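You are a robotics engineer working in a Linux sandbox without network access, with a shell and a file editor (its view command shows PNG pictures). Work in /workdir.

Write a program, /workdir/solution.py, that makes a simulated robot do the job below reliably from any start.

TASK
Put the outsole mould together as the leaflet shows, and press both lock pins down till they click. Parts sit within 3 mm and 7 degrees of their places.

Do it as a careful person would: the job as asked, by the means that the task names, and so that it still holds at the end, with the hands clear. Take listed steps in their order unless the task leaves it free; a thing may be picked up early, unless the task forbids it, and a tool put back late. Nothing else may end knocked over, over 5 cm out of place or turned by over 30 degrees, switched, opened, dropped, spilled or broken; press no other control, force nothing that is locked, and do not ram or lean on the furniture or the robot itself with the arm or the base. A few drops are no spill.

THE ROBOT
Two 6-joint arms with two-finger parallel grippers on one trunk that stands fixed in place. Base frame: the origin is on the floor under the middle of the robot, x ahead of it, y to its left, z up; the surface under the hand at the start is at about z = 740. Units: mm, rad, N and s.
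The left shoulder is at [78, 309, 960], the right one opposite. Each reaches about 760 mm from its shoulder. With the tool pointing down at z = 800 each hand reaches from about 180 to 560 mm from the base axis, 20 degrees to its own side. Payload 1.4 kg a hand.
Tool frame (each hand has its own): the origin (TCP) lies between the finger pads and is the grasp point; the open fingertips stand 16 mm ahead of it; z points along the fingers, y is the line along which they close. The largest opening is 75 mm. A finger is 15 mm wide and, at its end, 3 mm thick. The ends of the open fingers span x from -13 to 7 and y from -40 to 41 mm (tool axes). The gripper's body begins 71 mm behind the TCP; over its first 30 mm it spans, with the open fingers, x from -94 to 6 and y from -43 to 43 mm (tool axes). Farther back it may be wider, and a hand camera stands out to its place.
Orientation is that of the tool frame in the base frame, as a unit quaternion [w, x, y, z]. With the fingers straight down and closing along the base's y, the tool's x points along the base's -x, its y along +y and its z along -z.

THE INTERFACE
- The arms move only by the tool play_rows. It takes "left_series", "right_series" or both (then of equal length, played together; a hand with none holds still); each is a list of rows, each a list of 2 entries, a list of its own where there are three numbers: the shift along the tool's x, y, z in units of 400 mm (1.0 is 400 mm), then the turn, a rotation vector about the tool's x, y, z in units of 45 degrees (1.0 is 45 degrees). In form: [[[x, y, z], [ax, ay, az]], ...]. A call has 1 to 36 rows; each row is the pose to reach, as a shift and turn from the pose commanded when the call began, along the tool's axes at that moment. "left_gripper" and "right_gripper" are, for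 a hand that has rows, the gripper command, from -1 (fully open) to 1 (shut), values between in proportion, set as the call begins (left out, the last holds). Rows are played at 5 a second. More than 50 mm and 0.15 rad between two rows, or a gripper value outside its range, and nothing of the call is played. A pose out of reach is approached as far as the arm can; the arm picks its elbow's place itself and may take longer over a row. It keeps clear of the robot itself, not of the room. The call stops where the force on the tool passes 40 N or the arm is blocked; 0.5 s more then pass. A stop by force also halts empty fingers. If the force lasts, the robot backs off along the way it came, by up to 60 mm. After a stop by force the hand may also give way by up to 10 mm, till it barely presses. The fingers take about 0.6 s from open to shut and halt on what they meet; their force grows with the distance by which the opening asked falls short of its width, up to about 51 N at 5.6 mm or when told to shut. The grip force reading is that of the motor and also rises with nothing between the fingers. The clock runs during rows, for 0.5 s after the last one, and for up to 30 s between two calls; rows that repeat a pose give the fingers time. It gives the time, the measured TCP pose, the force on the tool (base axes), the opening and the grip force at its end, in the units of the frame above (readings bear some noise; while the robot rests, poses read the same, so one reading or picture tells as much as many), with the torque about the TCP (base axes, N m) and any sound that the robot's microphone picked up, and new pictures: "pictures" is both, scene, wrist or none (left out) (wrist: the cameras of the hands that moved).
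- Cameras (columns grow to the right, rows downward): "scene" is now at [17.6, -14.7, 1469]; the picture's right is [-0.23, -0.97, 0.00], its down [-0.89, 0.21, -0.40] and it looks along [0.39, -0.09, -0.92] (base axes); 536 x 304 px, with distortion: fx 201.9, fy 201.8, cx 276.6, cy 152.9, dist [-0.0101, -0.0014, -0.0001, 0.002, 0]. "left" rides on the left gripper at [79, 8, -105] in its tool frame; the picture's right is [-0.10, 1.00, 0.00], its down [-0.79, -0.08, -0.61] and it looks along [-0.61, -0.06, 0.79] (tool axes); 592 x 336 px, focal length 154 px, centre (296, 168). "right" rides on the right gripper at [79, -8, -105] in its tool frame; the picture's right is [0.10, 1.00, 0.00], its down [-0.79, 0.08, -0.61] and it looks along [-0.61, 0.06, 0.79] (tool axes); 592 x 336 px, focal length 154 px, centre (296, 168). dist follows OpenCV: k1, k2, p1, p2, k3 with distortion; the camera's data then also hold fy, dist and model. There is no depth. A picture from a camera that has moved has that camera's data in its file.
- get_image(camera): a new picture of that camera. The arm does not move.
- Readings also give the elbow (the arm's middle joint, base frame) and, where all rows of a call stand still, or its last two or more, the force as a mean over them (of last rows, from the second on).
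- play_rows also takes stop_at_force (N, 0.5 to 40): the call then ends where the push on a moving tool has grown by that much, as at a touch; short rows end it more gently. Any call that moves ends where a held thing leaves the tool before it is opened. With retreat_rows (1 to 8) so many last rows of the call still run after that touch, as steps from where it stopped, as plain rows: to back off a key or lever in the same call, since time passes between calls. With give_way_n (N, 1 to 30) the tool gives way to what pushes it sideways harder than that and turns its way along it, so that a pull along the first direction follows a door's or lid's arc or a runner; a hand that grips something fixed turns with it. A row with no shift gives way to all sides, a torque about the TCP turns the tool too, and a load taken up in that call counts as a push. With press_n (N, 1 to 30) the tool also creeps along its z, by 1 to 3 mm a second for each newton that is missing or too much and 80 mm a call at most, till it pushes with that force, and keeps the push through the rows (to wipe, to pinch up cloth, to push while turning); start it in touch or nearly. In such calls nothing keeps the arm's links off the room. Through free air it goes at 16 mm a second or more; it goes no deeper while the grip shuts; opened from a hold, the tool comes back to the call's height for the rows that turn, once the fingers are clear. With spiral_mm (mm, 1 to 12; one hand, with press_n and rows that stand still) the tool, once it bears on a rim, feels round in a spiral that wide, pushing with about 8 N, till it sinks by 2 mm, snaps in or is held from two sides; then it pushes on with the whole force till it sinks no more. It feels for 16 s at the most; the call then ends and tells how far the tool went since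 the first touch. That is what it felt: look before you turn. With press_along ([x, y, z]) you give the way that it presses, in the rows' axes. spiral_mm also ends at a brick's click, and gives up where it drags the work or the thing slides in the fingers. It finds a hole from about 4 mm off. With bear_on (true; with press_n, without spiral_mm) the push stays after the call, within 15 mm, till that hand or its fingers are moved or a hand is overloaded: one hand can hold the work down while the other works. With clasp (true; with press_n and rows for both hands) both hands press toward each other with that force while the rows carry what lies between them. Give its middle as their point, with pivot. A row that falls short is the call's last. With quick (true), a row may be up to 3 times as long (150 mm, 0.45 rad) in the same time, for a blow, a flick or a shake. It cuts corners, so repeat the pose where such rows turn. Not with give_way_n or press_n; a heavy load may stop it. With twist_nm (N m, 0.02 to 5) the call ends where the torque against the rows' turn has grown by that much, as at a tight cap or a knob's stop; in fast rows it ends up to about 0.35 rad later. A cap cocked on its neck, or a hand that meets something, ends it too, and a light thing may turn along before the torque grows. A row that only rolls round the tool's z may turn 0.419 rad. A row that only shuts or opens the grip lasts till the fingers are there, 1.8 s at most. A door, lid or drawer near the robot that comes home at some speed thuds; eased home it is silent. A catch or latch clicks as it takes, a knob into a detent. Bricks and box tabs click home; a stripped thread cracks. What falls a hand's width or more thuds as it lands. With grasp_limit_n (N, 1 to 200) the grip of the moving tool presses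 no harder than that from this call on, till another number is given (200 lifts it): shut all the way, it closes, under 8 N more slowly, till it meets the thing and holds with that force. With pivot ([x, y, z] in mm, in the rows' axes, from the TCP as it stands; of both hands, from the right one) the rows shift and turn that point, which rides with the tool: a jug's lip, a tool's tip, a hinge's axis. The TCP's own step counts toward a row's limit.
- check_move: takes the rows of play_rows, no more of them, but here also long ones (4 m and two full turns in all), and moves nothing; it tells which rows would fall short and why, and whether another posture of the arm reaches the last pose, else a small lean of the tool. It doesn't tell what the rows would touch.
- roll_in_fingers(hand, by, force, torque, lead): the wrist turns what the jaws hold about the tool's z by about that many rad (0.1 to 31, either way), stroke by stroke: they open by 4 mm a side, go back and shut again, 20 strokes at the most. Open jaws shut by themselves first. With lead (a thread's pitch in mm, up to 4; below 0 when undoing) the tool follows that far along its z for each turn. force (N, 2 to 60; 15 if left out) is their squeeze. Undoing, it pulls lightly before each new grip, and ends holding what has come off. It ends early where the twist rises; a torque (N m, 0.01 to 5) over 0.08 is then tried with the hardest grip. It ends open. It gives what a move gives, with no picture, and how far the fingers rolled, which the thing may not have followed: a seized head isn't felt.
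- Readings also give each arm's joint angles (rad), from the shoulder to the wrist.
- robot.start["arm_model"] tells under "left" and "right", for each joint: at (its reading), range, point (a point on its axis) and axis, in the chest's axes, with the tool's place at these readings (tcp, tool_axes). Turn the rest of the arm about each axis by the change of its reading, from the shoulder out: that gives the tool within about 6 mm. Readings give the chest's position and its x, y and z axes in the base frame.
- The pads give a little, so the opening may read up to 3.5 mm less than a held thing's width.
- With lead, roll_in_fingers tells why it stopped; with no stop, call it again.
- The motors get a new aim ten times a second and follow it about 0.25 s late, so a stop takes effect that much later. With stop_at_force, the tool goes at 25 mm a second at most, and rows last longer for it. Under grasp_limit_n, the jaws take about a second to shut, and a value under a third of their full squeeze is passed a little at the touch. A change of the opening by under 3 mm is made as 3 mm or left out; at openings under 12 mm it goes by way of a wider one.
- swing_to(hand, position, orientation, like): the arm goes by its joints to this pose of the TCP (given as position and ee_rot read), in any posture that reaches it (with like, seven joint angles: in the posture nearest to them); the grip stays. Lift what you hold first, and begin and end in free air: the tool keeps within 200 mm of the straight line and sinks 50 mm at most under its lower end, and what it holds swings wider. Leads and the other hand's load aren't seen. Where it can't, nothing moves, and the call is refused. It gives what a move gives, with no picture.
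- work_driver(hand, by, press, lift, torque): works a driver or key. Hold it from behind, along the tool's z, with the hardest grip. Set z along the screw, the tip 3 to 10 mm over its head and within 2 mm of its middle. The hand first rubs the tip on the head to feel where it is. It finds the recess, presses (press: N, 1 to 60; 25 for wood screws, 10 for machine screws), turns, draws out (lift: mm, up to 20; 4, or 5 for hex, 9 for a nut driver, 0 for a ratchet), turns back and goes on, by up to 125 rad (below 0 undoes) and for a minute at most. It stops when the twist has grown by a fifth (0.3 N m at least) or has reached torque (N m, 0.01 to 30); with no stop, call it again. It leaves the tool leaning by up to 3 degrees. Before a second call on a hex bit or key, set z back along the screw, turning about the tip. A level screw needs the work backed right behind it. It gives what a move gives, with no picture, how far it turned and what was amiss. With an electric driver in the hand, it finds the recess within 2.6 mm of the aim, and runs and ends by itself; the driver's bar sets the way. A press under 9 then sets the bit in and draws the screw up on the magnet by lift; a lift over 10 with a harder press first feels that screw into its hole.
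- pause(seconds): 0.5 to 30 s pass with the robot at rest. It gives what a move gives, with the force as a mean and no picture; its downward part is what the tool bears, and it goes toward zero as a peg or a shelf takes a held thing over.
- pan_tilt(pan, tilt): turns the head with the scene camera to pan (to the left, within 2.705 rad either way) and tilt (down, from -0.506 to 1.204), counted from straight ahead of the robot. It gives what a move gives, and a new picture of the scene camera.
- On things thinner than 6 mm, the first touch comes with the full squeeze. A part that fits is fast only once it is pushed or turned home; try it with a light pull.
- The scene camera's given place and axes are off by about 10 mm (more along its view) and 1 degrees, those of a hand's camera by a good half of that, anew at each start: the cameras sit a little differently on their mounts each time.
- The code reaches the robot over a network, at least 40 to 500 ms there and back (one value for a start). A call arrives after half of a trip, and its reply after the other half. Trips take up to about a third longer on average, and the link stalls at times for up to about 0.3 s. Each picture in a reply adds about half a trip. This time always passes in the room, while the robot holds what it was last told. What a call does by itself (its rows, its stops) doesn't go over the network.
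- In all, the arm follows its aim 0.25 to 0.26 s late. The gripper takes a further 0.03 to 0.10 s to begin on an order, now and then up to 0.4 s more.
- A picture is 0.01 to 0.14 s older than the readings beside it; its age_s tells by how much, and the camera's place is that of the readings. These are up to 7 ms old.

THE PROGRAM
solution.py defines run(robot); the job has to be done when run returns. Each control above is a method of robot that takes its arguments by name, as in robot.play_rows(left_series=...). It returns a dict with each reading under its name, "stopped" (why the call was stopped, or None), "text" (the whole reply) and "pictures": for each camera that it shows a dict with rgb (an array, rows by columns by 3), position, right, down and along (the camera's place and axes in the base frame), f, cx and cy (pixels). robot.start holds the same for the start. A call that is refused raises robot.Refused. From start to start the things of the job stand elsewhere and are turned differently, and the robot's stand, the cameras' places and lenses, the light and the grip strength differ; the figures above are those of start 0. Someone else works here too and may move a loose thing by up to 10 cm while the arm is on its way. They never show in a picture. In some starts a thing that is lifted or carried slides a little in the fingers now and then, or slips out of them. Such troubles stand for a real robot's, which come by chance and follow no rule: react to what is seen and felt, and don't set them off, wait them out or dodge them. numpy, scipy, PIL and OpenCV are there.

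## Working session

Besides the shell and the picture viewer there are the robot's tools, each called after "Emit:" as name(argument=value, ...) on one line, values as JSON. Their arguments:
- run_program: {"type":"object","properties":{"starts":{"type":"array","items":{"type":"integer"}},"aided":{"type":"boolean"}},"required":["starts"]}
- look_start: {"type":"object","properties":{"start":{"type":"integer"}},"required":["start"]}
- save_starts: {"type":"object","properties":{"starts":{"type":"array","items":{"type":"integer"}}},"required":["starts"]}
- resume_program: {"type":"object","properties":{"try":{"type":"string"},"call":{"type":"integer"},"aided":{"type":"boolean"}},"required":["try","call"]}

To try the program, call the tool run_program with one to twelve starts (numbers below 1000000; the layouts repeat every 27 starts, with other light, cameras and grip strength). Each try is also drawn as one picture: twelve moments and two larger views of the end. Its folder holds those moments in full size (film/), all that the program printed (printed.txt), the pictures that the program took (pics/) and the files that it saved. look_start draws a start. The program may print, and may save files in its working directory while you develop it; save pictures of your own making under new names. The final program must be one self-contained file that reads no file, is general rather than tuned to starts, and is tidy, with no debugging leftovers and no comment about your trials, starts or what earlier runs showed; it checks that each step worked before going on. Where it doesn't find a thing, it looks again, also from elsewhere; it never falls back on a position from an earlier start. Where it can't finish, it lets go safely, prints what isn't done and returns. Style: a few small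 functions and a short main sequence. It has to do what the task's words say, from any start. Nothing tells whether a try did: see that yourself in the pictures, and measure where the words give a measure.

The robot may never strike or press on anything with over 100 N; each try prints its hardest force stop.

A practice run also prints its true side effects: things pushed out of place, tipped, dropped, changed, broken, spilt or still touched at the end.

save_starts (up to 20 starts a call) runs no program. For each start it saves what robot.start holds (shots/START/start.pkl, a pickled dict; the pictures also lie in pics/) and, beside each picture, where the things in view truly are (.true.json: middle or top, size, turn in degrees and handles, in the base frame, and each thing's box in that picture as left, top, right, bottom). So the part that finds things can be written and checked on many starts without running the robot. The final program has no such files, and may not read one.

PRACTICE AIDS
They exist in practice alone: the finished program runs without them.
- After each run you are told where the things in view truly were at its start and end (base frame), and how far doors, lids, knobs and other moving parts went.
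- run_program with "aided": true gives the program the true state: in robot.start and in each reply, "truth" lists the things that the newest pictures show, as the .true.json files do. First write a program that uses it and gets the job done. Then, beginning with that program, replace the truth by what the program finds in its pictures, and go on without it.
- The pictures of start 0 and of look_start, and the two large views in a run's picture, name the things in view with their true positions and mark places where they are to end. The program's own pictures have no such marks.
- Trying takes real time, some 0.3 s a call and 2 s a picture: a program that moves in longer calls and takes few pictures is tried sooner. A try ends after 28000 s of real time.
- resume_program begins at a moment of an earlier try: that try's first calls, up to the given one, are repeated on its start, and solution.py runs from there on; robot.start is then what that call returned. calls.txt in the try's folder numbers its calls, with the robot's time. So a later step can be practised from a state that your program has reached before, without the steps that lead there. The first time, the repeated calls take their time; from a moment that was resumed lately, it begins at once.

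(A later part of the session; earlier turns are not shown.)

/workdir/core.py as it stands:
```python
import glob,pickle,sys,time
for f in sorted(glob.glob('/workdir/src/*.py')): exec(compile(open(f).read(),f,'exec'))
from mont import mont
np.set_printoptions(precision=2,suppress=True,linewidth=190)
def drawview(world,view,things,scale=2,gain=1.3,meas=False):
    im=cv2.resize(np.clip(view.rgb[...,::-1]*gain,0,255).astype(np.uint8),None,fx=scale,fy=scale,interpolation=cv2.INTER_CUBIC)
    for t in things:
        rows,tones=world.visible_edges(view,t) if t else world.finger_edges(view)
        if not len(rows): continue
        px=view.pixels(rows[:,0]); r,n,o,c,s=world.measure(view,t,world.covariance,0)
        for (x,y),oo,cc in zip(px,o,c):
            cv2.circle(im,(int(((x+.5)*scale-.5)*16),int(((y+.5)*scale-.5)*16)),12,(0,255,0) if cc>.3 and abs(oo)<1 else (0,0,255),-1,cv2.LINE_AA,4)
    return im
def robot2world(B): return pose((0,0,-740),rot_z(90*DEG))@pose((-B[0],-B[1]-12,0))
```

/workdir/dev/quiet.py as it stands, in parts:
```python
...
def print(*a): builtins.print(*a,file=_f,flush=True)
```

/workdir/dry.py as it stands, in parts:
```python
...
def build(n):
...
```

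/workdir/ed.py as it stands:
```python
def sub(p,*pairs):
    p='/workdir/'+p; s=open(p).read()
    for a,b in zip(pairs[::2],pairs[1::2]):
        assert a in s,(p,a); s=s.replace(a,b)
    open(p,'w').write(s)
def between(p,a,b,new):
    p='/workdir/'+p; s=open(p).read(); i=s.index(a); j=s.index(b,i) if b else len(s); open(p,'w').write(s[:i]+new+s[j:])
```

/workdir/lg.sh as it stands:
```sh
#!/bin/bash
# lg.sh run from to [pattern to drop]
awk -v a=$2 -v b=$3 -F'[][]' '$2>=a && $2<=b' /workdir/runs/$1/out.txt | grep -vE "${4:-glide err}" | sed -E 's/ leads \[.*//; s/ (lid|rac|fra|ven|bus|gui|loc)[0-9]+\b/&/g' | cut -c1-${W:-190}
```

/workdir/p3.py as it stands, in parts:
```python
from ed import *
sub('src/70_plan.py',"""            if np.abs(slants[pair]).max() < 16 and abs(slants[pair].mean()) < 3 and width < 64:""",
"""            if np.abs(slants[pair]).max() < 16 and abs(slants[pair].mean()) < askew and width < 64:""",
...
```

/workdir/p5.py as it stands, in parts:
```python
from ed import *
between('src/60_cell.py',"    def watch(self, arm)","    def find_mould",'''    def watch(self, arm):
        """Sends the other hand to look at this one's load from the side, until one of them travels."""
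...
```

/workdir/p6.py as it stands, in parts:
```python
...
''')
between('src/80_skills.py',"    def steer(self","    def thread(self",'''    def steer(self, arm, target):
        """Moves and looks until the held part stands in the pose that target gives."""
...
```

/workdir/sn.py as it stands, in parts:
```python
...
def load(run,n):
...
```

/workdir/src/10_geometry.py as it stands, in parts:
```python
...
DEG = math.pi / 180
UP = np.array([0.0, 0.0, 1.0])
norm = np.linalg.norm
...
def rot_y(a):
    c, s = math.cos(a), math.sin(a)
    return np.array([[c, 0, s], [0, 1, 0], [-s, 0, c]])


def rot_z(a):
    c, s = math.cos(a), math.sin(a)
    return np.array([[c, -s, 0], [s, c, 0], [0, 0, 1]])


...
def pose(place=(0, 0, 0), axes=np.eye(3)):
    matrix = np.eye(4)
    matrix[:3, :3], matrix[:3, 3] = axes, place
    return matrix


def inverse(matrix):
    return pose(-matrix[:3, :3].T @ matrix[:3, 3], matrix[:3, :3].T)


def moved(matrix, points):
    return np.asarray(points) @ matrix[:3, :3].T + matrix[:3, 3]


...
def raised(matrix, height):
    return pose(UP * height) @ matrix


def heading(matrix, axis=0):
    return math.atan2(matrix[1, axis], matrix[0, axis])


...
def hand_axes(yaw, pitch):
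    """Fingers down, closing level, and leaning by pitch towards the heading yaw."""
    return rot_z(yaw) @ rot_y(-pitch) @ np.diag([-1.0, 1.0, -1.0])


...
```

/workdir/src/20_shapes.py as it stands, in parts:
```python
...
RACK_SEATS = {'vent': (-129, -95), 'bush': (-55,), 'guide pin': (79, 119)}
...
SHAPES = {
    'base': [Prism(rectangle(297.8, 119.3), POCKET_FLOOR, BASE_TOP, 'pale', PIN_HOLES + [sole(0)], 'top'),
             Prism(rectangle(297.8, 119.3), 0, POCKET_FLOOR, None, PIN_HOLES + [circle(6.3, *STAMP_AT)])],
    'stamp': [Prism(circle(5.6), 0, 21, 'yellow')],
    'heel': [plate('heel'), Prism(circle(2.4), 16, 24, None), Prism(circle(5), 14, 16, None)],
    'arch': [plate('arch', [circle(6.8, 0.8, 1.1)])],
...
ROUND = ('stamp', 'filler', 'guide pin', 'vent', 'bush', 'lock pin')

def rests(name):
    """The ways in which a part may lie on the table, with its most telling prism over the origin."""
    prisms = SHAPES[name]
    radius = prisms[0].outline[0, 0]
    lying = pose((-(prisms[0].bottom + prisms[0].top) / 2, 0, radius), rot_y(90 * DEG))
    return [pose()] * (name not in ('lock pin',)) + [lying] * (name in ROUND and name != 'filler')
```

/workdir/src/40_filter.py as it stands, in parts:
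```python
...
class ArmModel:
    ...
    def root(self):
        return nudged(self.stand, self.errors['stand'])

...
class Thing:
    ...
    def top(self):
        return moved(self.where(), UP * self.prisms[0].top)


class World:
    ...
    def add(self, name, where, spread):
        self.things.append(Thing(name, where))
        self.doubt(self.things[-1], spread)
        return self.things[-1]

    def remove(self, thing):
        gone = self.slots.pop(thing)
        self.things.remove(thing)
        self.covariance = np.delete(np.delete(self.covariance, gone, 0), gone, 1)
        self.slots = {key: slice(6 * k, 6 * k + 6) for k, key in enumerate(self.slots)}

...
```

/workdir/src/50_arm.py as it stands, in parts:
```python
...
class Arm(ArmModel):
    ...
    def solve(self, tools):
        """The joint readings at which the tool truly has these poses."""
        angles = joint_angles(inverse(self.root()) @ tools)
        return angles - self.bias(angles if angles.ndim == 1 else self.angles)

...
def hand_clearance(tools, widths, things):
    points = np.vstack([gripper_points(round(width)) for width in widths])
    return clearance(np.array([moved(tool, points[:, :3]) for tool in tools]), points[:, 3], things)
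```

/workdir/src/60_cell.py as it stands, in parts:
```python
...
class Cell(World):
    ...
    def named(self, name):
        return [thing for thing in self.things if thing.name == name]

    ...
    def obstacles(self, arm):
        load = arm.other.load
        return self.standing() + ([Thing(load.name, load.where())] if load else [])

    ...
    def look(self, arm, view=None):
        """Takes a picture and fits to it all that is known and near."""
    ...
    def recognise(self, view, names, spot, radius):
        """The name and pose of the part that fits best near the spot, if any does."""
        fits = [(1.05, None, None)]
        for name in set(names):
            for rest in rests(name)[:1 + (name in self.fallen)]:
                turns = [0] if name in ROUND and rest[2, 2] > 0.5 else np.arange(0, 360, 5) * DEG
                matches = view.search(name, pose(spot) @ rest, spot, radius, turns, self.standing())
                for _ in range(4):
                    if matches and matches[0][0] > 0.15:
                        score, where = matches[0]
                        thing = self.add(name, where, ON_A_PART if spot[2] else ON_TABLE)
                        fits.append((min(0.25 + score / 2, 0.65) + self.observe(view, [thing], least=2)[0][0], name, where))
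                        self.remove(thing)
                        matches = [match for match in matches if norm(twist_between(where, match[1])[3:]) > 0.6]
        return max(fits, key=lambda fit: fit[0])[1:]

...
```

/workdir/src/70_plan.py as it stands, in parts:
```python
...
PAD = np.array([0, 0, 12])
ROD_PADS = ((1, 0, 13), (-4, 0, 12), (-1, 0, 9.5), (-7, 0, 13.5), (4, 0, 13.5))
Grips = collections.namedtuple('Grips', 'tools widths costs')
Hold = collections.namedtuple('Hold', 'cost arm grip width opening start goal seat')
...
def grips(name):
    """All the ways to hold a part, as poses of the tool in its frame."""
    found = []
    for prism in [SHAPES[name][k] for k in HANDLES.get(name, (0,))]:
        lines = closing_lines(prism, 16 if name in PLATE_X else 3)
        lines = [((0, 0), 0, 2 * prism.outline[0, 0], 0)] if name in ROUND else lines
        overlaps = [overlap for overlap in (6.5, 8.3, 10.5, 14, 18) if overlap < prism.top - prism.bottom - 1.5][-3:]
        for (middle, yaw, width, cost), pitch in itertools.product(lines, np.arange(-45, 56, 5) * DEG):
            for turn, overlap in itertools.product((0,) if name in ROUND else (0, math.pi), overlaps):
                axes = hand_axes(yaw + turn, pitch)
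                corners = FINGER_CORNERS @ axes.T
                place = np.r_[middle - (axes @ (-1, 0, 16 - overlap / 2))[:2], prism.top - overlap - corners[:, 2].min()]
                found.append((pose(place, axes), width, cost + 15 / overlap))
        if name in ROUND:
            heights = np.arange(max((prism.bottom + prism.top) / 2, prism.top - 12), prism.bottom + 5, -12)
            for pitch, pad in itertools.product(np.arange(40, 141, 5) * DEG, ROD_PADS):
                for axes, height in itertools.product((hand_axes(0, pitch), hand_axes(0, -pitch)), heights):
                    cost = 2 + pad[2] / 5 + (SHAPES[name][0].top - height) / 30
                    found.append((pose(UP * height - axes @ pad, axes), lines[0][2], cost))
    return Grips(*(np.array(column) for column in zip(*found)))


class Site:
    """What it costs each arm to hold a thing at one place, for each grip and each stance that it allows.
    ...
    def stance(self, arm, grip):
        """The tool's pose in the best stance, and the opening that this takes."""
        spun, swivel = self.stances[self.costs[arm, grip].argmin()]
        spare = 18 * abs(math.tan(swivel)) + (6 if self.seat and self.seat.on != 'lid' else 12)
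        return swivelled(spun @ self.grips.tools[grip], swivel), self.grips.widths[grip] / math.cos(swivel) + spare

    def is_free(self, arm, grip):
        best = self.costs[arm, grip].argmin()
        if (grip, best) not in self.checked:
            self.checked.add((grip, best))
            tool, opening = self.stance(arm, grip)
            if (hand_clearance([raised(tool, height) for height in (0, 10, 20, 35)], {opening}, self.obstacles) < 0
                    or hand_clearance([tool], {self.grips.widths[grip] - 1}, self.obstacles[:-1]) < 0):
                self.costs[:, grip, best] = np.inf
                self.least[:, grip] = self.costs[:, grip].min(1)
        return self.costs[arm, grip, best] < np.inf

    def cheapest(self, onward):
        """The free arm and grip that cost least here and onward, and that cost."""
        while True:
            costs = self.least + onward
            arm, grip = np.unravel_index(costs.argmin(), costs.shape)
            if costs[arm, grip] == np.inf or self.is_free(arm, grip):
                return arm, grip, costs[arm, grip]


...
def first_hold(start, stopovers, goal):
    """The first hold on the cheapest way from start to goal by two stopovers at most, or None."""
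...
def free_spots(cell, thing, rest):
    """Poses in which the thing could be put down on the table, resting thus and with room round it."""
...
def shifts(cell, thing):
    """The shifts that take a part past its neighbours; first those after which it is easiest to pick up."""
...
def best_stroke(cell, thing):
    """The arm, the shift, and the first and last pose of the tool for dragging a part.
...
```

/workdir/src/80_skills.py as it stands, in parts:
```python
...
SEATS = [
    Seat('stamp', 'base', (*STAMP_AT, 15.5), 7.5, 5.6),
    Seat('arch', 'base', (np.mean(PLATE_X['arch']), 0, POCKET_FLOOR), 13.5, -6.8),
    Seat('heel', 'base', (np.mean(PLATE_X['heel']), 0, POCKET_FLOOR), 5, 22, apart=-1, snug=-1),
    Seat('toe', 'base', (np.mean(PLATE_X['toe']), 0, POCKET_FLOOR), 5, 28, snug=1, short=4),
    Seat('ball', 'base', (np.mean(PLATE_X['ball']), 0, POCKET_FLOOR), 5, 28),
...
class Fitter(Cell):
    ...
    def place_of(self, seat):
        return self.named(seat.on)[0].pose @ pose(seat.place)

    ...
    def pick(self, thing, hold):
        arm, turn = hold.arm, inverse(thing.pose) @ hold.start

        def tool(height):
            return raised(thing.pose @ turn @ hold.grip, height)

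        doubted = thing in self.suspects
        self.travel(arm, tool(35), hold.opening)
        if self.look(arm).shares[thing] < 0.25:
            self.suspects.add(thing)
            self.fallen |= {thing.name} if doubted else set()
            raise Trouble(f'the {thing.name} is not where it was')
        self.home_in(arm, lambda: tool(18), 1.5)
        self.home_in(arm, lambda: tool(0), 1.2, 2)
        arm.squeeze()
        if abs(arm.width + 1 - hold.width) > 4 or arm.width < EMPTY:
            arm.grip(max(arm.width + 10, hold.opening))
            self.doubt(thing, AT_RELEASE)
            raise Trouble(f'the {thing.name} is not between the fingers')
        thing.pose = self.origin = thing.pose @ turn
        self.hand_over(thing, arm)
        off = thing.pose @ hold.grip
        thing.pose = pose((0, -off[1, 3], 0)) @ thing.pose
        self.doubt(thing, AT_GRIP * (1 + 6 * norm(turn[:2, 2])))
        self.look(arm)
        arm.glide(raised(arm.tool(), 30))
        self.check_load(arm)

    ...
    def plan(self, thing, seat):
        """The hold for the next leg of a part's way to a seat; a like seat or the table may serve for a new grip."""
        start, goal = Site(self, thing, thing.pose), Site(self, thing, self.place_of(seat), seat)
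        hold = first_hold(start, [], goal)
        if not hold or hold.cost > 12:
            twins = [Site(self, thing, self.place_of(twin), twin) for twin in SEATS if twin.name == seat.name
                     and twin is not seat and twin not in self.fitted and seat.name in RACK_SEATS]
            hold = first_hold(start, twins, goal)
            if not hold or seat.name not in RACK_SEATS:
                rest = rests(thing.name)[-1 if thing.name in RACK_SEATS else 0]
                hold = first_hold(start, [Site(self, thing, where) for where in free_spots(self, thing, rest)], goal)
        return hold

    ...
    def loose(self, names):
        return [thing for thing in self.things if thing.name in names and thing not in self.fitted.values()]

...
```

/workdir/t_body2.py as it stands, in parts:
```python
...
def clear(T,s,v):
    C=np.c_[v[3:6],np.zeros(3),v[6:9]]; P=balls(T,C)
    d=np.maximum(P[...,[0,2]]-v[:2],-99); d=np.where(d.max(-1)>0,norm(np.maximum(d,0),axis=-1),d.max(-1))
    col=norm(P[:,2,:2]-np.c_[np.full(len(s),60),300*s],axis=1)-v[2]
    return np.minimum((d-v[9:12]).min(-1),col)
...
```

```bash
cd /workdir; F='s/ (bas|lid|rac|fra|ven|bus|gui|loc|sta|arc|toe|bal|fil|hee)[0-9]+\b//g'; W=200 ./lg.sh 062_start12 412 426 XX| sed -E "$F"; echo; W=200 ./lg.sh 062_start9 205 222 XX | sed -E "$F"; echo;  W=200 ./lg.sh 032_start2 90 103 XX | sed -E "$F"; echo; W=200 ./lg.sh 050_start2 1340 1354 XX | sed -E "$F"; sed -n 418,426p runs/062_start12/calls.txt | cut -c1-200
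```

```text
[413] look l [-330. 65. 107.] inn [-0.4 0.3 0.4] q3 -0.4 | 
[414]  glide err [0.2 1.5 3.2] [0.2 -0. -0. ] F [0.1 0.4 2.4] T [-324.9 66.4 89.5]
[415]  glide err [-0.2 0.7 0.5] [-0. 0.1 -0.2] F [1.4 -1.3 1.9] T [-325.2 65.6 86.9]
[416] look l [-326. 64. 86.] inn [-0.8 -0.6 -0.4] q3 -0.3 | 
[417]  glide err [-0.7 0.4 1.8] [-0.2 0.1 0. ] F [-0.9 1.3 1.3] T [-325.7 65.4 70.1]
[418] look l [-326. 65. 70.] inn [0.1 -0.6 -0.5] q3 -0.3 | 
[421]  grip 0 moved [-0.3 0.2 1. ] w 8.8 T [-326. 65. 70.7]
[422] look l [-326. 65. 70.] inn [0.4 -0.5 -0.9] q3 -0.3 | guide pin [-326.6 69. 13.4] up [0.4 0.1] yaw 104.4 err [-1.7 -0.9 -1.1]
[423] STOPPED stopped in row 5 (left hand): the held thing left the tool; the commanded pose is now the measured one
[424] TROUBLE the left arm fell short: stopped in row 5 (left hand): the held thing left the tool; the commanded pose is now the measured one
[424] == recover 0.0

[206] look r [21. 13. 85.] inn [-1.1 -0.4 1.1] q3 -0.2 | 
[206] == seated True ball [23.5 -0.3 23. ] yaw 0.2 up [-0.7 1.2] true err [0.1 -0.4 -0. ] yaw -1 tilt 0
[206] ===== done ball [24.9 0. 23. ] yaw 0.0 up [-0. -0.] true err [1.6 -0.2 0. ] yaw -1 tilt 0
[206] ===== 4 toe t 487.0
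[208] look r [218. -91. 59.] inn [-0.2 -0.3 -0.4] q3 -0.1 | 
[208]  recognise [225. -118. 0.] toe@-85:0.87 toe@-50:0.56 heel@60:0.44 -> toe [226.1 -120.6 0. ] yaw -85.0 up [0. 0.] true err [-0. 0.3 0. ] yaw -81 tilt 0
[208] == plan toe [227.2 -121.5 -0. ] yaw -82.7 up [-0. -0.] true err [1.1 -0.5 -0. ] yaw -81 tilt 0 | r c10.2 w57 p30/30 y92/175 o69 tilt-0.00 -> toe [59. 0. 23.] 0.7s
[210] look r [228. -117. 59.] inn [0.1 -0.3 -0.2] q3 0.7 | 
[211]  glide err [0.8 -0. 1.1] [-0.1 0. -0.3] F [0.3 -0.5 2. ] T [225.1 -116.2 44. ]
[212] look r [227. -117. 43.] inn [1.2 -0. -0.5] q3 0.7 | 
[213]  glide err [-0.6 -1.2 0.1] [-0.3 0.1 0.2] F [0.8 0.9 2.2] T [223.8 -117.3 43.1]
[214] look r [224. -118. 43.] inn [-0. -0.3 -0.2] q3 0.7 | 
[215]  glide err [-0.2 -0.6 0.2] [-0.3 -0.1 0.2] F [-0. -0.2 1.4] T [224.2 -116.6 25.2]
[216] look r [224. -118. 25.] inn [-0.4 -0.9 -0.3] q3 0.7 | 
[219] STOPPED stopped in row 2 (right hand): the held thing left the tool; the commanded pose is now the measured one
[220] TROUBLE the right arm fell short: stopped in row 2 (right hand): the held thing left the tool; the commanded pose is now the measured one
[220] == recover 0.0

[90]  glide err [0.6 0.8 3.1] [0.5 -0.2 0.1] F [-0.1 -0.3 1.5] T [118.2 -1.1 112.9]
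[91]  glide err [-0.2 -0.6 1.9] [0.1 -0. -0. ] F [-2.4 -1.6 0.7] T [117.4 -2.5 111.6]
[92] look l [118. -2. 112.] inn [0.3 0.2 0.6] q3 -0.4 | 
[93]  urge lag [0.9 -0.7 -0.7] [-0.4 -0.1 -0.1] F [0.3 -0.2 5.3] T [118.5 -2.8 103.9] lid[497 110 805]t0 pin[497 -9 796]t1
[94]  urge lag [0.1 -2.1 -1. ] [-0.4 -0.1 -0. ] F [1.3 3.3 7.4] T [117.7 -4.1 103.7] lid[497 110 805]t0 pin[497 -9 796]t1
[95]  urge lag [-0.7 -4.3 -3.8] [-1.3 0.2 -0.1] F [-3. -3.9 11.5] T [116.9 -6.3 100.9] lid[497 110 805]t0 pin[496 -9 796]t2
[96]  urge lag [-2.3 -6.9 -6.2] [-1.7 0.4 -0.2] F [-1.4 -2.8 11.1] T [115.3 -9. 98.4] lid[497 110 805]t0 pin[496 -8 794]t4
[97]  urge lag [-2.3 -7.4 -7.2] [-2.1 0.5 -0.1] F [-1.9 -2.8 14.7] T [115.3 -9.5 97.5] lid[497 110 805]t0 pin[496 -8 794]t4
[98]  urge lag [-2.3 -8.6 -8.9] [-2.4 0.5 -0.1] F [0. 0. 18.] T [115.3 -10.7 95.7] lid[497 111 805]t0 pin[496 -8 794]t4
[99]  urge lag [-1.1 -11.8 -12.7] [-3. 0.6 -0.4] F [0.7 0.7 21.9] T [116.5 -13.9 91.9] lid[497 111 805]t0 pin[496 -8 792]t5
[100] SOUND heard: snap
[100] KEYS {'heard'}
[101] TROUBLE the left arm was stopped: None
[101] == recover 0.0

[1341] look l [118. 93. 90.] inn [-0.6 0.6 -1.3] q3 -0.5 | 
[1341]  recognise [64. 59. 28.] vent@-82:0.23 vent@-64:0.19 vent@-123:0.17 -> None
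[1344] look r [103. 41. 94.] inn [0.7 2.5 2. ] q3 -0.4 | 
[1344]  recognise [-1. 10. 58.] -> None
[1344]  recognise [71. 86. 0.] vent@-151:0.90 vent@11:0.68 vent@5:0.59 -> vent [56.2 95. 6.6] yaw -20.0 up [53.8 -19.6] true err [-7.7 8.5 -0.5] yaw 64 tilt 90
[1344] == no plan vent [58.3 91.6 6.5] yaw 155.9 up [53.3 -21.1] true err [-5.7 4.9 -0.5] yaw 64 tilt 90
[1344] == drag vent [58.3 91.6 6.5] yaw 155.9 up [53.3 -21.1] true err [-5.7 4.9 -0.5] yaw 64 tilt 90
[1348] look l [67. 80. 53.] inn [1.2 -0.5 1.3] q3 -0.4 | 
[1349]  glide err [-0.1 -1.4 -1.2] [-0.4 0.1 0.1] F [-2.4 -5.1 0.5] T [67.2 79.6 32.4]
[1350] look l [68. 79. 32.] inn [0.7 -0.5 -0.7] q3 -0.4 | 
[1351]  urge lag [5.6 -12.9 -10.9] [-2.3 -0.6 -1.5] F [5.1 4.7 0.8] T [4.1 80.2 15.7] 
[1353]  glide err [-0.2 -0.5 -2.7] [-0.5 0.1 0. ] F [1.3 3.8 -2.4] T [5.9 80.5 40.2]
[1353] == dragged vent [-9.5 103.4 6.6] yaw -26.4 up [52.9 -22.1] true err [-71.6 19.6 0.5] yaw 59 tilt 90
[1353] TROUBLE the vent is not in its place
[1353] == recover 0.0
418 1010.8 s play_rows
419 1012.1 s swing_to
420 1015.0 s play_rows
421 1016.2 s play_rows
422 1017.1 s play_rows
423 1019.7 s play_rows
424 1020.6 s swing_to
425 1022.2 s pause
426 1023.1 s swing_to
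```

```bash
cd /workdir; cat > e.py <<'EOF'
from ed import *
between('src/20_shapes.py',"def rests(name):",None,'''def rests(name):
    """The ways in which a part may lie on the table, the usual one first, with its first prism over the origin."""
    prism = SHAPES[name][0]
    lying = pose((-(prism.bottom + prism.top) / 2, 0, prism.outline[0, 0]), rot_y(90 * DEG))
    headlong = pose(UP * prism.top, rot_y(180 * DEG))
    return {'stamp': [pose(), lying], 'guide pin': [lying, pose()], 'lock pin': [lying, headlong],
            'vent': [lying, headlong, pose()], 'bush': [lying, headlong, pose()]}.get(name, [pose()])
''')
sub('src/60_cell.py',"for rest in rests(name)[:1 + (name in self.fallen)]:","for rest in rests(name) if name in self.fallen or name in RACK_SEATS else rests(name)[:1]:",
"if name in ROUND and rest[2, 2] > 0.5 else np.arange(0, 360, 5)","if name in ROUND and abs(rest[2, 2]) > 0.5 else np.arange(0, 360, 5)")
p='src/80_skills.py'
sub(p,"""                rest = rests(thing.name)[-1 if thing.name in RACK_SEATS else 0]
                hold = first_hold(start, [Site(self, thing, where) for where in free_spots(self, thing, rest)], goal)
""","""                spots = free_spots(self, thing, rests(thing.name)[0])
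                hold = first_hold(start, [Site(self, thing, where) for where in spots], goal)
""","if self.look(arm).shares[thing] < 0.25:","if 0 <= self.look(arm).shares[thing] < 0.25:")
p='src/70_plan.py'
sub(p,"(-4, 0, 12), ","(-4, 0, 12), (-4, 0, 13.5), ",
"""            heights = np.arange(max((prism.bottom + prism.top) / 2, prism.top - 12), prism.bottom + 5, -12)
""","""            highest = prism.top - 3 if name == 'vent' else max((prism.bottom + prism.top) / 2, prism.top - 12)
            heights = np.arange(highest, prism.bottom + 5, -12)
""",
"""    return Grips(*(""","""        if name == 'stamp':
            for pitch, (pad, cost) in itertools.product(np.arange(15, 41, 2.5) * DEG, EDGE_PADS):
                found.append((pose(UP * prism.top - hand_axes(0, pitch) @ pad, hand_axes(0, pitch)), lines[0][2], cost))
    return Grips(*(""",
"Grips = collections","EDGE_PADS = [((x, 0, 7), 6 + 2 * x) for x in (2, 3, 4, 5)]\nGrips = collections",
"""set()
        lying""","""set()
        self.slack = 2.2 if thing.name in ('stamp', 'vent') else 0
        lying""")
between(p,"    def is_free(","    def cheapest(",'''    def is_free(self, arm, grip):
        """Tells whether the best stance keeps its cost; the fingers may brush something only for the smallest parts."""
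        best = self.costs[arm, grip].argmin()
        if (grip, best) in self.checked:
            return True
        self.checked.add((grip, best))
        tool, opening = self.stance(arm, grip)
        room = hand_clearance([raised(tool, height) for height in (0, 10, 20, 35)], {opening}, self.obstacles)
        if room > -self.slack:
            room = min(room, hand_clearance([tool], {self.grips.widths[grip] - 1}, self.obstacles[:-1]))
        if room < 0:
            self.costs[:, grip, best] += 12 if room > -self.slack else np.inf
            self.least[:, grip] = self.costs[:, grip].min(1)
        return room >= 0

''')
EOF
python3 e.py; cat > t29.py <<'EOF'
from dry import *
c,B=build(10); print(B,[t.name for t in c.things])
for t in c.named('stamp'): c.things.remove(t)
t=c.add('stamp',pose((69,67,0)),0)
h=c.plan(t,SEATS[0]); print(NOTES); 
if h: print(moved(inverse(h.grip),UP*21), heading(-h.start@h.grip)/DEG, h.arm.solve(h.start@h.grip))
for n in (8,2):
  c,B=build(n)
  for s in SEATS[:12]:
    t=c.loose([s.name]); t=t[0] if t else c.add(s.name,pose(),0); t.pose=c.place_of(s); c.fitted[s]=t
  t=c.loose(['vent'])[0]
  for xy in ((71,90),(-150,-150),(250,30)):
    for r,yaw in ((0,0),(0,50),(0,90),(0,270),(1,0)):
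        t.pose=pose((*xy,0),rot_z(yaw*DEG))@rests('vent')[r]; NOTES.clear(); h=c.plan(t,SEATS[12]); print(n,xy,r,yaw,NOTES, h and moved(inverse(h.grip),UP*16.5))
EOF
python3 t29.py
```

```text
[547.   10.3 740. ] ['base', 'next workplace', 'rack', 'vent', 'vent', 'bush', 'guide pin', 'guide pin', 'heel', 'arch', 'ball', 'toe', 'filler', 'frame', 'lid', 'lock pin', 'lock pin', 'leaflet']
['r35/35c34']
[5. 0. 7.] 105.0 [ 0.43  1.16 -0.63  0.43 -0.1   0.14]
8 (71, 90) 0 0 ['r-25/65c27'] [ 1.  0. 13.]
8 (71, 90) 0 50 ['r10/10c30>[ 216 -121](35s)'] [ 4.   0.  13.5]
8 (71, 90) 0 90 ['r20/20c23>[ 268 -211](48s)'] [ 1.  0. 13.]
8 (71, 90) 0 270 ['r25/25c22>[  -6 -193](36s)'] [ 4.   0.  13.5]
8 (71, 90) 1 0 ['DRAG from [71 90]'] None
8 (-150, -150) 0 0 ['l-35/55c20'] [ 1.98  0.   13.93]
8 (-150, -150) 0 50 ['l-25/65c24'] [ 4.   0.  13.5]
8 (-150, -150) 0 90 ['l-25/65c24'] [ 4.   0.  13.5]
8 (-150, -150) 0 270 ['r-35/55c24'] [ 1.98  0.   13.93]
8 (-150, -150) 1 0 ['DRAG from [-150 -150]'] None
8 (250, 30) 0 0 ['r-35/55c22'] [ 1.98  0.   13.93]
8 (250, 30) 0 50 ['r0/0c20>[  83 -160](47s)'] [-4.  0. 12.]
8 (250, 30) 0 90 ['r0/0c20>[  81 -198](54s)'] [-4.  0. 12.]
8 (250, 30) 0 270 ['r50/-40c38'] [ 1.  0. 13.]
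8 (250, 30) 1 0 ['DRAG from [250  30]'] None
2 (71, 90) 0 0 ['l0/0c40>[-140  -96](51s)'] [ 4.   0.  13.5]
2 (71, 90) 0 50 ['DRAG from [62 79]'] None
2 (71, 90) 0 90 ['DRAG from [71 76]'] None
2 (71, 90) 0 270 ['l25/25c43>[ 151 -198](41s)'] [ 4.   0.  13.5]
2 (71, 90) 1 0 ['DRAG from [71 90]'] None
2 (-150, -150) 0 0 ['l-35/55c20'] [ 1.98  0.   13.93]
2 (-150, -150) 0 50 ['l-25/65c24'] [ 1.  0. 13.]
2 (-150, -150) 0 90 ['l-25/65c23'] [ 1.  0. 13.]
2 (-150, -150) 0 270 ['l45/-45c37'] [ 1.  0. 13.]
2 (-150, -150) 1 0 ['DRAG from [-150 -150]'] None
2 (250, 30) 0 0 ['r-40/50c28'] [-4.   0.  13.5]
2 (250, 30) 0 50 ['r-15/-15c22>[ 196 -110](29s)'] [-4.  0. 12.]
2 (250, 30) 0 90 ['r45/45c21>[-133 -171](27s)'] [ 4.   0.  13.5]
2 (250, 30) 0 270 ['l50/-40c42'] [ 1.  0. 13.]
2 (250, 30) 1 0 ['DRAG from [250  30]'] None
```

```bash
cd /workdir; cat > e.py <<'EOF'
from ed import *
p='src/70_plan.py'
sub(p,"EDGE_PADS = [((x, 0, 7), 6 + 2 * x) for x in (2, 3, 4, 5)]\n","",
"""            highest = prism.top - 3 if name == 'vent' else max((prism.bottom + prism.top) / 2, prism.top - 12)
            heights = np.arange(highest, prism.bottom + 5, -12)
""","""            heights = [*np.arange(max((prism.bottom + prism.top) / 2, prism.top - 12), prism.bottom + 5, -12)]
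            heights += [prism.top - 3] * (name == 'vent')
""",
"""            for pitch, (pad, cost) in itertools.product(np.arange(15, 41, 2.5) * DEG, EDGE_PADS):
                found.append((pose(UP * prism.top - hand_axes(0, pitch) @ pad, hand_axes(0, pitch)), lines[0][2], cost))
""","""            for pitch, touching in itertools.product(np.arange(15, 41, 2.5) * DEG, (4, 5, 6.5, 8)):
                axes, pad = hand_axes(0, pitch), (7 - touching * math.sin(pitch), 0, 7)
                found.append((pose(UP * prism.top - axes @ pad, axes), lines[0][2], 100 / touching))
""")
EOF
python3 e.py; sed -i 's/^for n in (8,2):/for n in ():/' t29.py; python3 t29.py; (python3 dry.py all 0 4 2 > d1.txt &  python3 dry.py all 17 18 19 > d2.txt; wait); cat d1.txt d2.txt
```

```text
[547.   10.3 740. ] ['base', 'next workplace', 'rack', 'vent', 'vent', 'bush', 'guide pin', 'guide pin', 'heel', 'arch', 'ball', 'toe', 'filler', 'frame', 'lid', 'lock pin', 'lock pin', 'leaflet']
['r32/32c43']
[4.31 0.   7.  ] 90.0 [ 0.45  1.25 -0.85  0.63 -0.24  0.39]
0 [547 -89] arc r25/25c7 L12 | hee r30/30c16>[210 -40] r35/35c10 | toe r20/20c7 | bal r25/25c9 | fil r30/30c5 q-1.1 | gui l55/55c11 L8 q-1.1 | gui l35/35c5 q-0.8 | fra r20/20c7 L12 | lid l10/10c7>[ -70 -160] r25/25c4 L12 q-0.9 | bus l40/40c6 q-0.9 | ven r45/45c8 | ven l40/40c7 q-1.1 | loc l40/40c19>[ 122 -205](6s) o32w20t0.0 r-35/55c8 o32w20t-0.0 q-1.1 | loc DRAG from [-220  241] **no hand can reach the lock pin**
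4 [547 -89] sta r25/25c4 | arc r25/25c4 L12 | hee r35/35c9 | toe r40/40c23>[210 -40] r20/20c7 q-0.9 | bal r-15/-15c10 | fil r30/30c5 q-1.1 | gui l55/55c11 L8 q-1.1 | gui l35/35c5 q-0.8 | fra r20/20c8 L12 | lid r45/45c9 | bus l40/40c6 q-0.9 | ven r45/45c8 | ven l40/40c7 q-1.1 | loc DRAG from [-296  202] hit-2 l50/50c24>[ 164 -231] o19w7t0.3 r-35/55c8 o32w20t-0.0 q-1.1 | loc l20/20c16>[  24 -231](6s) o19w7t0.0 r-35/55c8 o32w20t-0.0 q-0.9
2 [497 110] sta r40/40c6 L12 q-1.0 | arc r45/45c9 L12 q-1.1 | hee r0/0c10>[ 140 -205](6s) l-5/-5c6 q-1.0 | toe l35/35c7 | bal r40/40c11 q-1.1 | fil r45/45c8 L12 q-1.1 | gui l25/25c3 q-0.8 | gui l25/25c3 q-0.8 | fra l-5/-5c8 | lid l15/15c4 L12 | bus l10/10c3 | ven l20/20c3 q-0.9 | ven l5/5c4 | loc l15/15c15>[-210 -212](5s) o19w7t0.0 l-35/55c8 o32w20t0.0 | loc l-35/55c8 o32w20t-0.0 q-0.9
17 [497 -39] sta r20/20c3 q-1.1 | arc r20/20c5 L12 | hee r30/30c8 | toe r25/25c5 | bal r20/20c6 | fil r25/25c4 L12 q-1.1 | gui l45/45c6 L12 q-0.9 | gui l20/20c3 q-0.9 | fra r-20/-20c13 L12 q-1.1 | lid l35/35c7 L12 q-1.0 | bus l25/25c4 | ven l35/35c6 q-1.1 | ven l25/25c4 q-0.8 | loc l-35/55c8 o32w20t0.0
18 [447 -39] sta r20/20c4 q-1.1 | arc r10/10c4 | hee l15/15c5 q-1.0 | toe l25/25c11>[   0 -205] r5/5c4 | bal r5/5c5 | fil r15/15c4 L12 | gui l35/35c5 L12 q-1.0 | gui l10/10c2 q-0.9 | fra r5/5c5 q-0.9 | lid l25/25c5 L12 | bus l20/20c3 | ven l30/30c6 q-0.9 | ven l15/15c4 q-0.9 | loc l5/5c14>[ 122 -205](6s) o32w20t0.0 r-35/55c8 o32w20t-0.0 q-1.1 | loc l10/10c14>[ 122 -205](5s) o32w20t0.0 r-35/55c8 o32w20t-0.0 q-0.9
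19 [547  60] sta r40/40c7 L12 q-1.1 | arc r35/35c12>[ 140 -110] l25/25c5 L12 q-1.1 | toe r20/20c16>[210 -39] r35/35c7 q-1.1 | bal l35/35c13 L12 q-0.9 | fil l20/20c4 L12 | gui l35/35c5 L12 q-1.1 | gui l30/30c4 q-1.1 | fra r40/40c9 L12 q-1.1 | lid l30/30c7 L12 | bus l25/25c4 | ven l35/35c5 q-0.8 | ven l25/25c5 q-0.8 | loc l10/10c14>[-185 -231](5s) o32w20t0.0 l-35/55c8 o32w20t0.0 | loc l-10/-10c17>[-262 -205](7s) o19w7t0.0 l-35/55c8 o32w20t-0.0
```

```bash
cd /workdir; grep -l "== drag " runs/*start0/out.txt runs/*start4/out.txt runs/*start27/out.txt 2>/dev/null; for f in $(grep -l "== drag " runs/*start0/out.txt | tail -2); do grep -E "== (drag|plan|no plan|pressed)|TROUBLE" $f | grep -E "lock|TROUBLE" | cut -c1-200; done
```

```text
runs/050_start4/out.txt
runs/061_start4/out.txt
```

```bash
cd /workdir; ls -d runs/*start0 | tail -12 | tr '\n' ' '; for f in runs/04[4-9]*start0 runs/0[5-7]*start0; do echo $f; grep -E "== (drag|plan|no plan|pressed)|TROUBLE" $f/out.txt | grep -E "lock|TROUBLE" | cut -c1-200; done; grep -h -A3 '"lock pin"' shots/0/pics/*.true.json | head -20; python3 - <<'EOF'
import json,glob
for n in (0,4,14):
  T={}
  for f in glob.glob(f'/workdir/shots/{n}/pics/*.true.json'):
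    for x in json.load(open(f))['things']:
        if x['name'] in('lock pin','mould leaflet','pouring bush'): T[x['name'],tuple(x['centre'])]=x.get('yaw')
  print(n,T)
EOF
```

```text
runs/010_start0 runs/013_start0 runs/014_start0 runs/015_start0 runs/050_start0 runs/054_start0 runs/055_start0 runs/056_start0 runs/04[4-9]*start0
runs/050_start0
[829] TROUBLE something is in the way of the left hand
[887] TROUBLE the lid is not where it was
[982] TROUBLE the lid is not to be found
[1077] TROUBLE the lid is not to be found
[1172] TROUBLE the lid is not to be found
[1274] TROUBLE the lid is not to be found
[1382] TROUBLE the lid is not to be found
[1385] TROUBLE the lid is not in its place
runs/054_start0
[48] TROUBLE the right arm fell short: out of reach
[53] TROUBLE the left arm fell short: out of reach
runs/055_start0
runs/056_start0
{"time_s": 0.0, "things": [{"name": "heel tread plate", "centre": [619.0, -313.0, 752.0], "size": [45.0, 44.0, 24.0], "yaw": -77.0, "tilt": 0, "foot_top_z": [740.0, 764.0], "box": [105, 215, 123, 226]}, {"name": "arch tread plate", "centre": [495.0, -296.0, 747.0], "size": [37.0, 50.0, 14.0], "yaw": 5.0, "tilt": 0, "foot_top_z": [740.0, 754.0], "box": [79, 191, 101, 202]}, {"name": "ball tread plate", "centre": [365.0, -392.0, 747.0], "size": [34.0, 59.0, 14.0], "yaw": -114.0, "tilt": 0, "foot_top_z": [740.0, 754.0], "box": [9, 154, 42, 175]}, {"name": "toe tread plate", "centre": [539.0, -408.0, 747.0], "size": [33.0, 58.0, 14.0], "yaw": -25.0, "tilt": 0, "foot_top_z": [740.0, 754.0], "box": [62, 200, 85, 211]}, {"name": "heel filler", "centre": [350.0, -244.0, 745.0], "size": [24.0, 24.0, 10.0], "yaw": -94.0, "tilt": 0, "foot_top_z": [740.0, 750.0], "box": [56, 152, 71, 162]}, {"name": "mould frame", "centre": [404.0, -57.0, 751.0], "size":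 [264.0, 75.0, 22.0], "yaw": -77.0, "tilt": 0, "foot_top_z": [740.0, 762.0], "box": [98, 154, 174, 187]}, {"name": "mould lid", "centre": [491.0, 147.0, 755.0], "size": [264.0, 75.0, 30.0], "yaw": 2.0, "tilt": 0, "foot_top_z": [740.0, 770.0], "box": [190, 150, 229, 205]}, {"name": "guide pin", "centre": [617.0, 235.0, 782.0], "size": [10.0, 10.0, 56.0], "yaw": -90.0, "tilt": 0, "foot_top_z": [754.0, 810.0]}, {"name": "air vent", "centre": [403.0, 235.0, 776.0], "size": [13.0, 13.0, 20.0], "yaw": -90.0, "tilt": 0, "foot_top_z": [767.0, 786.0], "box": [225, 168, 232, 175]}, {"name": "guide pin", "centre": [577.0, 235.0, 782.0], "size": [10.0, 10.0, 56.0], "yaw": -90.0, "tilt": 0, "foot_top_z": [754.0, 810.0]}, {"name": "air vent", "centre": [369.0, 235.0, 776.0], "size": [13.0, 13.0, 20.0], "yaw": -90.0, "tilt": 0, "foot_top_z": [767.0, 786.0], "box": [219, 156, 227, 163]}, {"name": "pouring bush", "centre": [443.0, 235.0, 779.0], "size": [24.0, 24.0, 26.0], "yaw": -90.0, "tilt": 0, "foot_top_z": [767.0, 792.0], "box": [228, 179, 238, 190]}, {"name": "lock pin", "centre": [763.0, 113.0, 750.0], "size": [20.0, 20.0, 60.0], "yaw": -56.0, "tilt": 90, "foot_top_z": [738.0, 762.0]}, {"name": "lock pin", "centre": [678.0, 110.0, 750.0], "size": [20.0, 20.0, 60.0], "yaw": -117.0, "tilt": 90, "foot_top_z": [736.0, 764.0]}, {"name": "yellow sandal", "centre": [427.0, 495.0, 760.0], "size": [122.0, 48.0, 39.0], "yaw": -5.0, "tilt": 0, "foot_top_z": [740.0, 779.0], "box": [327, 143, 350, 187]}, {"name": "shoe box right lid wing", "centre": [381.0, 673.0, 741.0], "handles": [[367.0, 662.0, 741.0]], "moves": "turns", "axis": [0.0, 1.0, 0.0], "pivot": [400.0, 676.0, 741.0], "now": 0.0, "shut_open": [90.0, 0.0], "box": [388, 132, 458, 153]}]}
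--
{"time_s": 0.0, "things": [{"name": "heel tread plate", "centre": [619.0, -313.0, 752.0], "size": [45.0, 44.0, 24.0], "yaw": -77.0, "tilt": 0, "foot_top_z": [740.0, 764.0], "box": [245, 191, 262, 204]}, {"name": "arch tread plate", "centre": [495.0, -296.0, 747.0], "size": [37.0, 50.0, 14.0], "yaw": 5.0, "tilt": 0, "foot_top_z": [740.0, 754.0], "box": [249, 159, 270, 173]}, {"name": "ball tread plate", "centre": [365.0, -392.0, 747.0], "size": [34.0, 59.0, 14.0], "yaw": -114.0, "tilt": 0, "foot_top_z": [740.0, 754.0], "box": [194, 92, 220, 128]}, {"name": "toe tread plate", "centre": [539.0, -408.0, 747.0], "size": [33.0, 58.0, 14.0], "yaw": -25.0, "tilt": 0, "foot_top_z": [740.0, 754.0], "box": [205, 166, 227, 181]}, {"name": "heel filler", "centre": [350.0, -244.0, 745.0], "size": [24.0, 24.0, 10.0], "yaw": -94.0, "tilt": 0, "foot_top_z": [740.0, 750.0], "box": [277, 105, 289, 118]}, {"name": "mould frame", "centre": [404.0, -57.0, 751.0], "size": [264.0, 75.0, 22.0], "yaw": -77.0, "tilt": 0, "foot_top_z": [740.0, 762.0], "box": [305, 129, 425, 162]}, {"name": "mould lid", "centre": [491.0, 147.0, 755.0], "size": [264.0, 75.0, 30.0], "yaw": 2.0, "tilt": 0, "foot_top_z": [740.0, 770.0], "box": [392, 134, 456, 206]}, {"name": "guide pin", "centre": [617.0, 235.0, 782.0], "size": [10.0, 10.0, 56.0], "yaw": -90.0, "tilt": 0, "foot_top_z": [754.0, 810.0], "box": [423, 213, 433, 224]}, {"name": "air vent", "centre": [403.0, 235.0, 776.0], "size": [13.0, 13.0, 20.0], "yaw": -90.0, "tilt": 0, "foot_top_z": [767.0, 786.0], "box": [480, 159, 491, 166]}, {"name": "guide pin", "centre": [577.0, 235.0, 782.0], "size": [10.0, 10.0, 56.0], "yaw": -90.0, "tilt": 0, "foot_top_z": [754.0, 810.0], "box": [431, 205, 443, 217]}, {"name": "air vent", "centre": [369.0, 235.0, 776.0], "size":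 [13.0, 13.0, 20.0], "yaw": -90.0, "tilt": 0, "foot_top_z": [767.0, 786.0], "box": [493, 147, 506, 155]}, {"name": "pouring bush", "centre": [443.0, 235.0, 779.0], "size": [24.0, 24.0, 26.0], "yaw": -90.0, "tilt": 0, "foot_top_z": [767.0, 792.0], "box": [464, 170, 481, 182]}, {"name": "lock pin", "centre": [763.0, 113.0, 750.0], "size": [20.0, 20.0, 60.0], "yaw": -56.0, "tilt": 90, "foot_top_z": [738.0, 762.0]}, {"name": "lock pin", "centre": [678.0, 110.0, 750.0], "size": [20.0, 20.0, 60.0], "yaw": -117.0, "tilt": 90, "foot_top_z": [736.0, 764.0]}, {"name": "yellow sandal", "centre": [427.0, 495.0, 760.0], "size": [122.0, 48.0, 39.0], "yaw": -5.0, "tilt": 0, "foot_top_z": [740.0, 779.0], "box": [520, 151, 592, 187]}, {"name": "shoe box right lid wing", "centre": [381.0, 673.0, 741.0], "handles": [[367.0, 662.0, 741.0]], "moves": "turns", "axis": [0.0, 1.0, 0.0], "pivot": [400.0, 676.0, 741.0], "now": 0.0, "shut_open": [90.0, 0.0]}]}
--
{"time_s": 0.0, "things": [{"name": "heel tread plate", "centre": [619.0, -313.0, 752.0], "size": [45.0, 44.0, 24.0], "yaw": -77.0, "tilt": 0, "foot_top_z": [740.0, 764.0]}, {"name": "arch tread plate", "centre": [495.0, -296.0, 747.0], "size": [37.0, 50.0, 14.0], "yaw": 5.0, "tilt": 0, "foot_top_z": [740.0, 754.0], "box": [312, 107, 320, 117]}, {"name": "ball tread plate", "centre": [365.0, -392.0, 747.0], "size": [34.0, 59.0, 14.0], "yaw": -114.0, "tilt": 0, "foot_top_z": [740.0, 754.0], "box": [341, 126, 350, 140]}, {"name": "toe tread plate", "centre": [539.0, -408.0, 747.0], "size": [33.0, 58.0, 14.0], "yaw": -25.0, "tilt": 0, "foot_top_z": [740.0, 754.0]}, {"name": "heel filler", "centre": [350.0, -244.0, 745.0], "size": [24.0, 24.0, 10.0], "yaw": -94.0, "tilt": 0, "foot_top_z": [740.0, 750.0], "box": [309, 141, 315, 147]}, {"name":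 "mould frame", "centre": [404.0, -57.0, 751.0], "size": [264.0, 75.0, 22.0], "yaw": -77.0, "tilt": 0, "foot_top_z": [740.0, 762.0], "box": [233, 126, 293, 158]}, {"name": "mould lid", "centre": [491.0, 147.0, 755.0], "size": [264.0, 75.0, 30.0], "yaw": 2.0, "tilt": 0, "foot_top_z": [740.0, 770.0], "box": [202, 110, 221, 164]}, {"name": "guide pin", "centre": [617.0, 235.0, 782.0], "size": [10.0, 10.0, 56.0], "yaw": -90.0, "tilt": 0, "foot_top_z": [754.0, 810.0]}, {"name": "air vent", "centre": [403.0, 235.0, 776.0], "size": [13.0, 13.0, 20.0], "yaw": -90.0, "tilt": 0, "foot_top_z": [767.0, 786.0]}, {"name": "guide pin", "centre": [577.0, 235.0, 782.0], "size": [10.0, 10.0, 56.0], "yaw": -90.0, "tilt": 0, "foot_top_z": [754.0, 810.0]}, {"name": "air vent", "centre": [369.0, 235.0, 776.0], "size": [13.0, 13.0, 20.0], "yaw": -90.0, "tilt": 0, "foot_top_z": [767.0, 786.0]}, {"name": "pouring bush", "centre": [443.0, 235.0, 779.0], "size": [24.0, 24.0, 26.0], "yaw": -90.0, "tilt": 0, "foot_top_z": [767.0, 792.0], "box": [183, 142, 191, 149]}, {"name": "lock pin", "centre": [763.0, 113.0, 750.0], "size": [20.0, 20.0, 60.0], "yaw": -56.0, "tilt": 90, "foot_top_z": [738.0, 762.0], "box": [207, 80, 217, 88]}, {"name": "lock pin", "centre": [678.0, 110.0, 750.0], "size": [20.0, 20.0, 60.0], "yaw": -117.0, "tilt": 90, "foot_top_z": [736.0, 764.0], "box": [212, 92, 220, 104]}, {"name": "yellow sandal", "centre": [427.0, 495.0, 760.0], "size": [122.0, 48.0, 39.0], "yaw": -5.0, "tilt": 0, "foot_top_z": [740.0, 779.0], "box": [113, 153, 133, 183]}, {"name": "shoe box right lid wing", "centre": [381.0, 673.0, 741.0], "handles": [[367.0, 662.0, 741.0]], "moves": "turns", "axis": [0.0, 1.0, 0.0], "pivot": [400.0, 676.0, 741.0], "now": 0.0, "shut_open": [90.0, 0.0], "box": [57, 181, 95, 197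]}]}
0 {('pouring bush', (443.0, 235.0, 779.0)): -90.0, ('lock pin', (763.0, 113.0, 750.0)): -56.0, ('lock pin', (678.0, 110.0, 750.0)): -117.0}
4 {('pouring bush', (443.0, 235.0, 779.0)): -90.0, ('lock pin', (508.0, 276.0, 750.0)): 67.0, ('lock pin', (771.0, 185.0, 750.0)): 44.0}
14 {('pouring bush', (443.0, 385.0, 779.0)): -90.0, ('lock pin', (733.0, 386.0, 750.0)): -66.0, ('lock pin', (446.0, 439.0, 750.0)): -51.0}grep: runs/04[4-9]*start0/out.txt: No such file or directory
```

```bash
cd /workdir; cat > t30.py <<'EOF'
from dry import *
import dry
for py in (-90,90):
  dry.PINYAW=py*DEG
  c,B=build(0)
  for s in SEATS[:13]:
    t=c.loose([s.name]); t=t[0] if t else c.add(s.name,pose(),0); t.pose=c.place_of(s); c.fitted[s]=t
  a,t=sorted(c.loose(['lock pin']),key=lambda t:t.pose[1,3]); c.things.remove(a)
  print('leaflet',c.named('leaflet')[0].pose[:3,3],heading(c.named('leaflet')[0].pose)/DEG,'pin',t.pose[:3,3],t.top(),[np.round(norm((p-c.arms[1].root()[:3,3])[:2])) for p in (t.pose[:3,3],t.top())])
  print([np.int32(s) for s in shifts(c,t)][:6])
  try: arm,sh,f,l=best_stroke(c,t); print(sh,pitch(f),arm.solve(f),moved(f,(0,0,16)))
  except Trouble as e: print(e)
EOF
python3 t30.py
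```

```text
leaflet [  0. 200.   0.] 0.0 pin [-220.03  241.7    10.07] [-186.48  191.96   10.07] [np.float64(748.0), np.float64(709.0)]
[array([-30, -51,   0], dtype=int32), array([-10, -59,   0], dtype=int32), array([-45, -38,   0], dtype=int32)]
no hand can reach the lock pin
leaflet [  0. 200.   0.] 0.0 pin [-185.37  190.3    10.07] [-218.92  240.04   10.07] [np.float64(707.0), np.float64(747.0)]
[array([-45, -38,   0], dtype=int32), array([-56, -20,   0], dtype=int32), array([-60,   0,   0], dtype=int32), array([-56,  20,   0], dtype=int32)]
no hand can reach the lock pin
```

```bash
cd /workdir; python3 - <<'EOF'
import pickle,numpy as np,glob
np.set_printoptions(precision=1,suppress=True)
for r in ('050_start0','056_start0'):
    C=pickle.load(open(f'runs/{r}/check.pkl','rb')) if glob.glob(f'runs/{r}/check.pkl') else {}
    for k in list(C)[:1]:
        for n,p,h in C[k][1]['things']:
            if n in('leaflet','lock pin','rack'): print(r,n,p[:3,3],p[:3,0]*100,p[:3,2]*100)
EOF
grep -l "" runs/056_start0/o*.jpg | head -30 | tr '\n' ' '; grep "lock pin@" runs/050_start0/out.txt | head -5 | cut -c1-200
```

```text
050_start0 leaflet [104. 182.   0.] [96.1 27.6  0. ] [ 26.6 -92.9  25.9]
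050_start0 rack [-326.4  -49.6    0.1] [ -0.1 100.    0.1] [  0.1  -0.1 100. ]
050_start0 lock pin [-215.8  103.4   10.1] [   0.3    0.6 -100. ] [46.3 88.7  0.7]
050_start0 lock pin [-185.   192.4   10.1] [   0.   -0. -100.] [-58.4  81.2  -0. ]
[46]  recognise [-187. 156. 0.] lock pin@-29:0.72 lock pin@55:0.42 lock pin@42:0.41 -> lock pin [-216.5 100.5 10.1] yaw 60.0 up [28.6 49.6] true err [-1.3 -3.7 0. ] yaw -27 tilt 90
[361]  recognise [-215. 245. 0.] lock pin@-122:0.88 lock pin@176:0.50 lock pin@75:0.44 -> lock pin [-184.5 193.1 10.1] yaw 125.0 up [-32.9 46.9] true err [0.4 2.5 0. ] yaw 34 tilt 90grep: runs/056_start0/o*.jpg: No such file or directory
```

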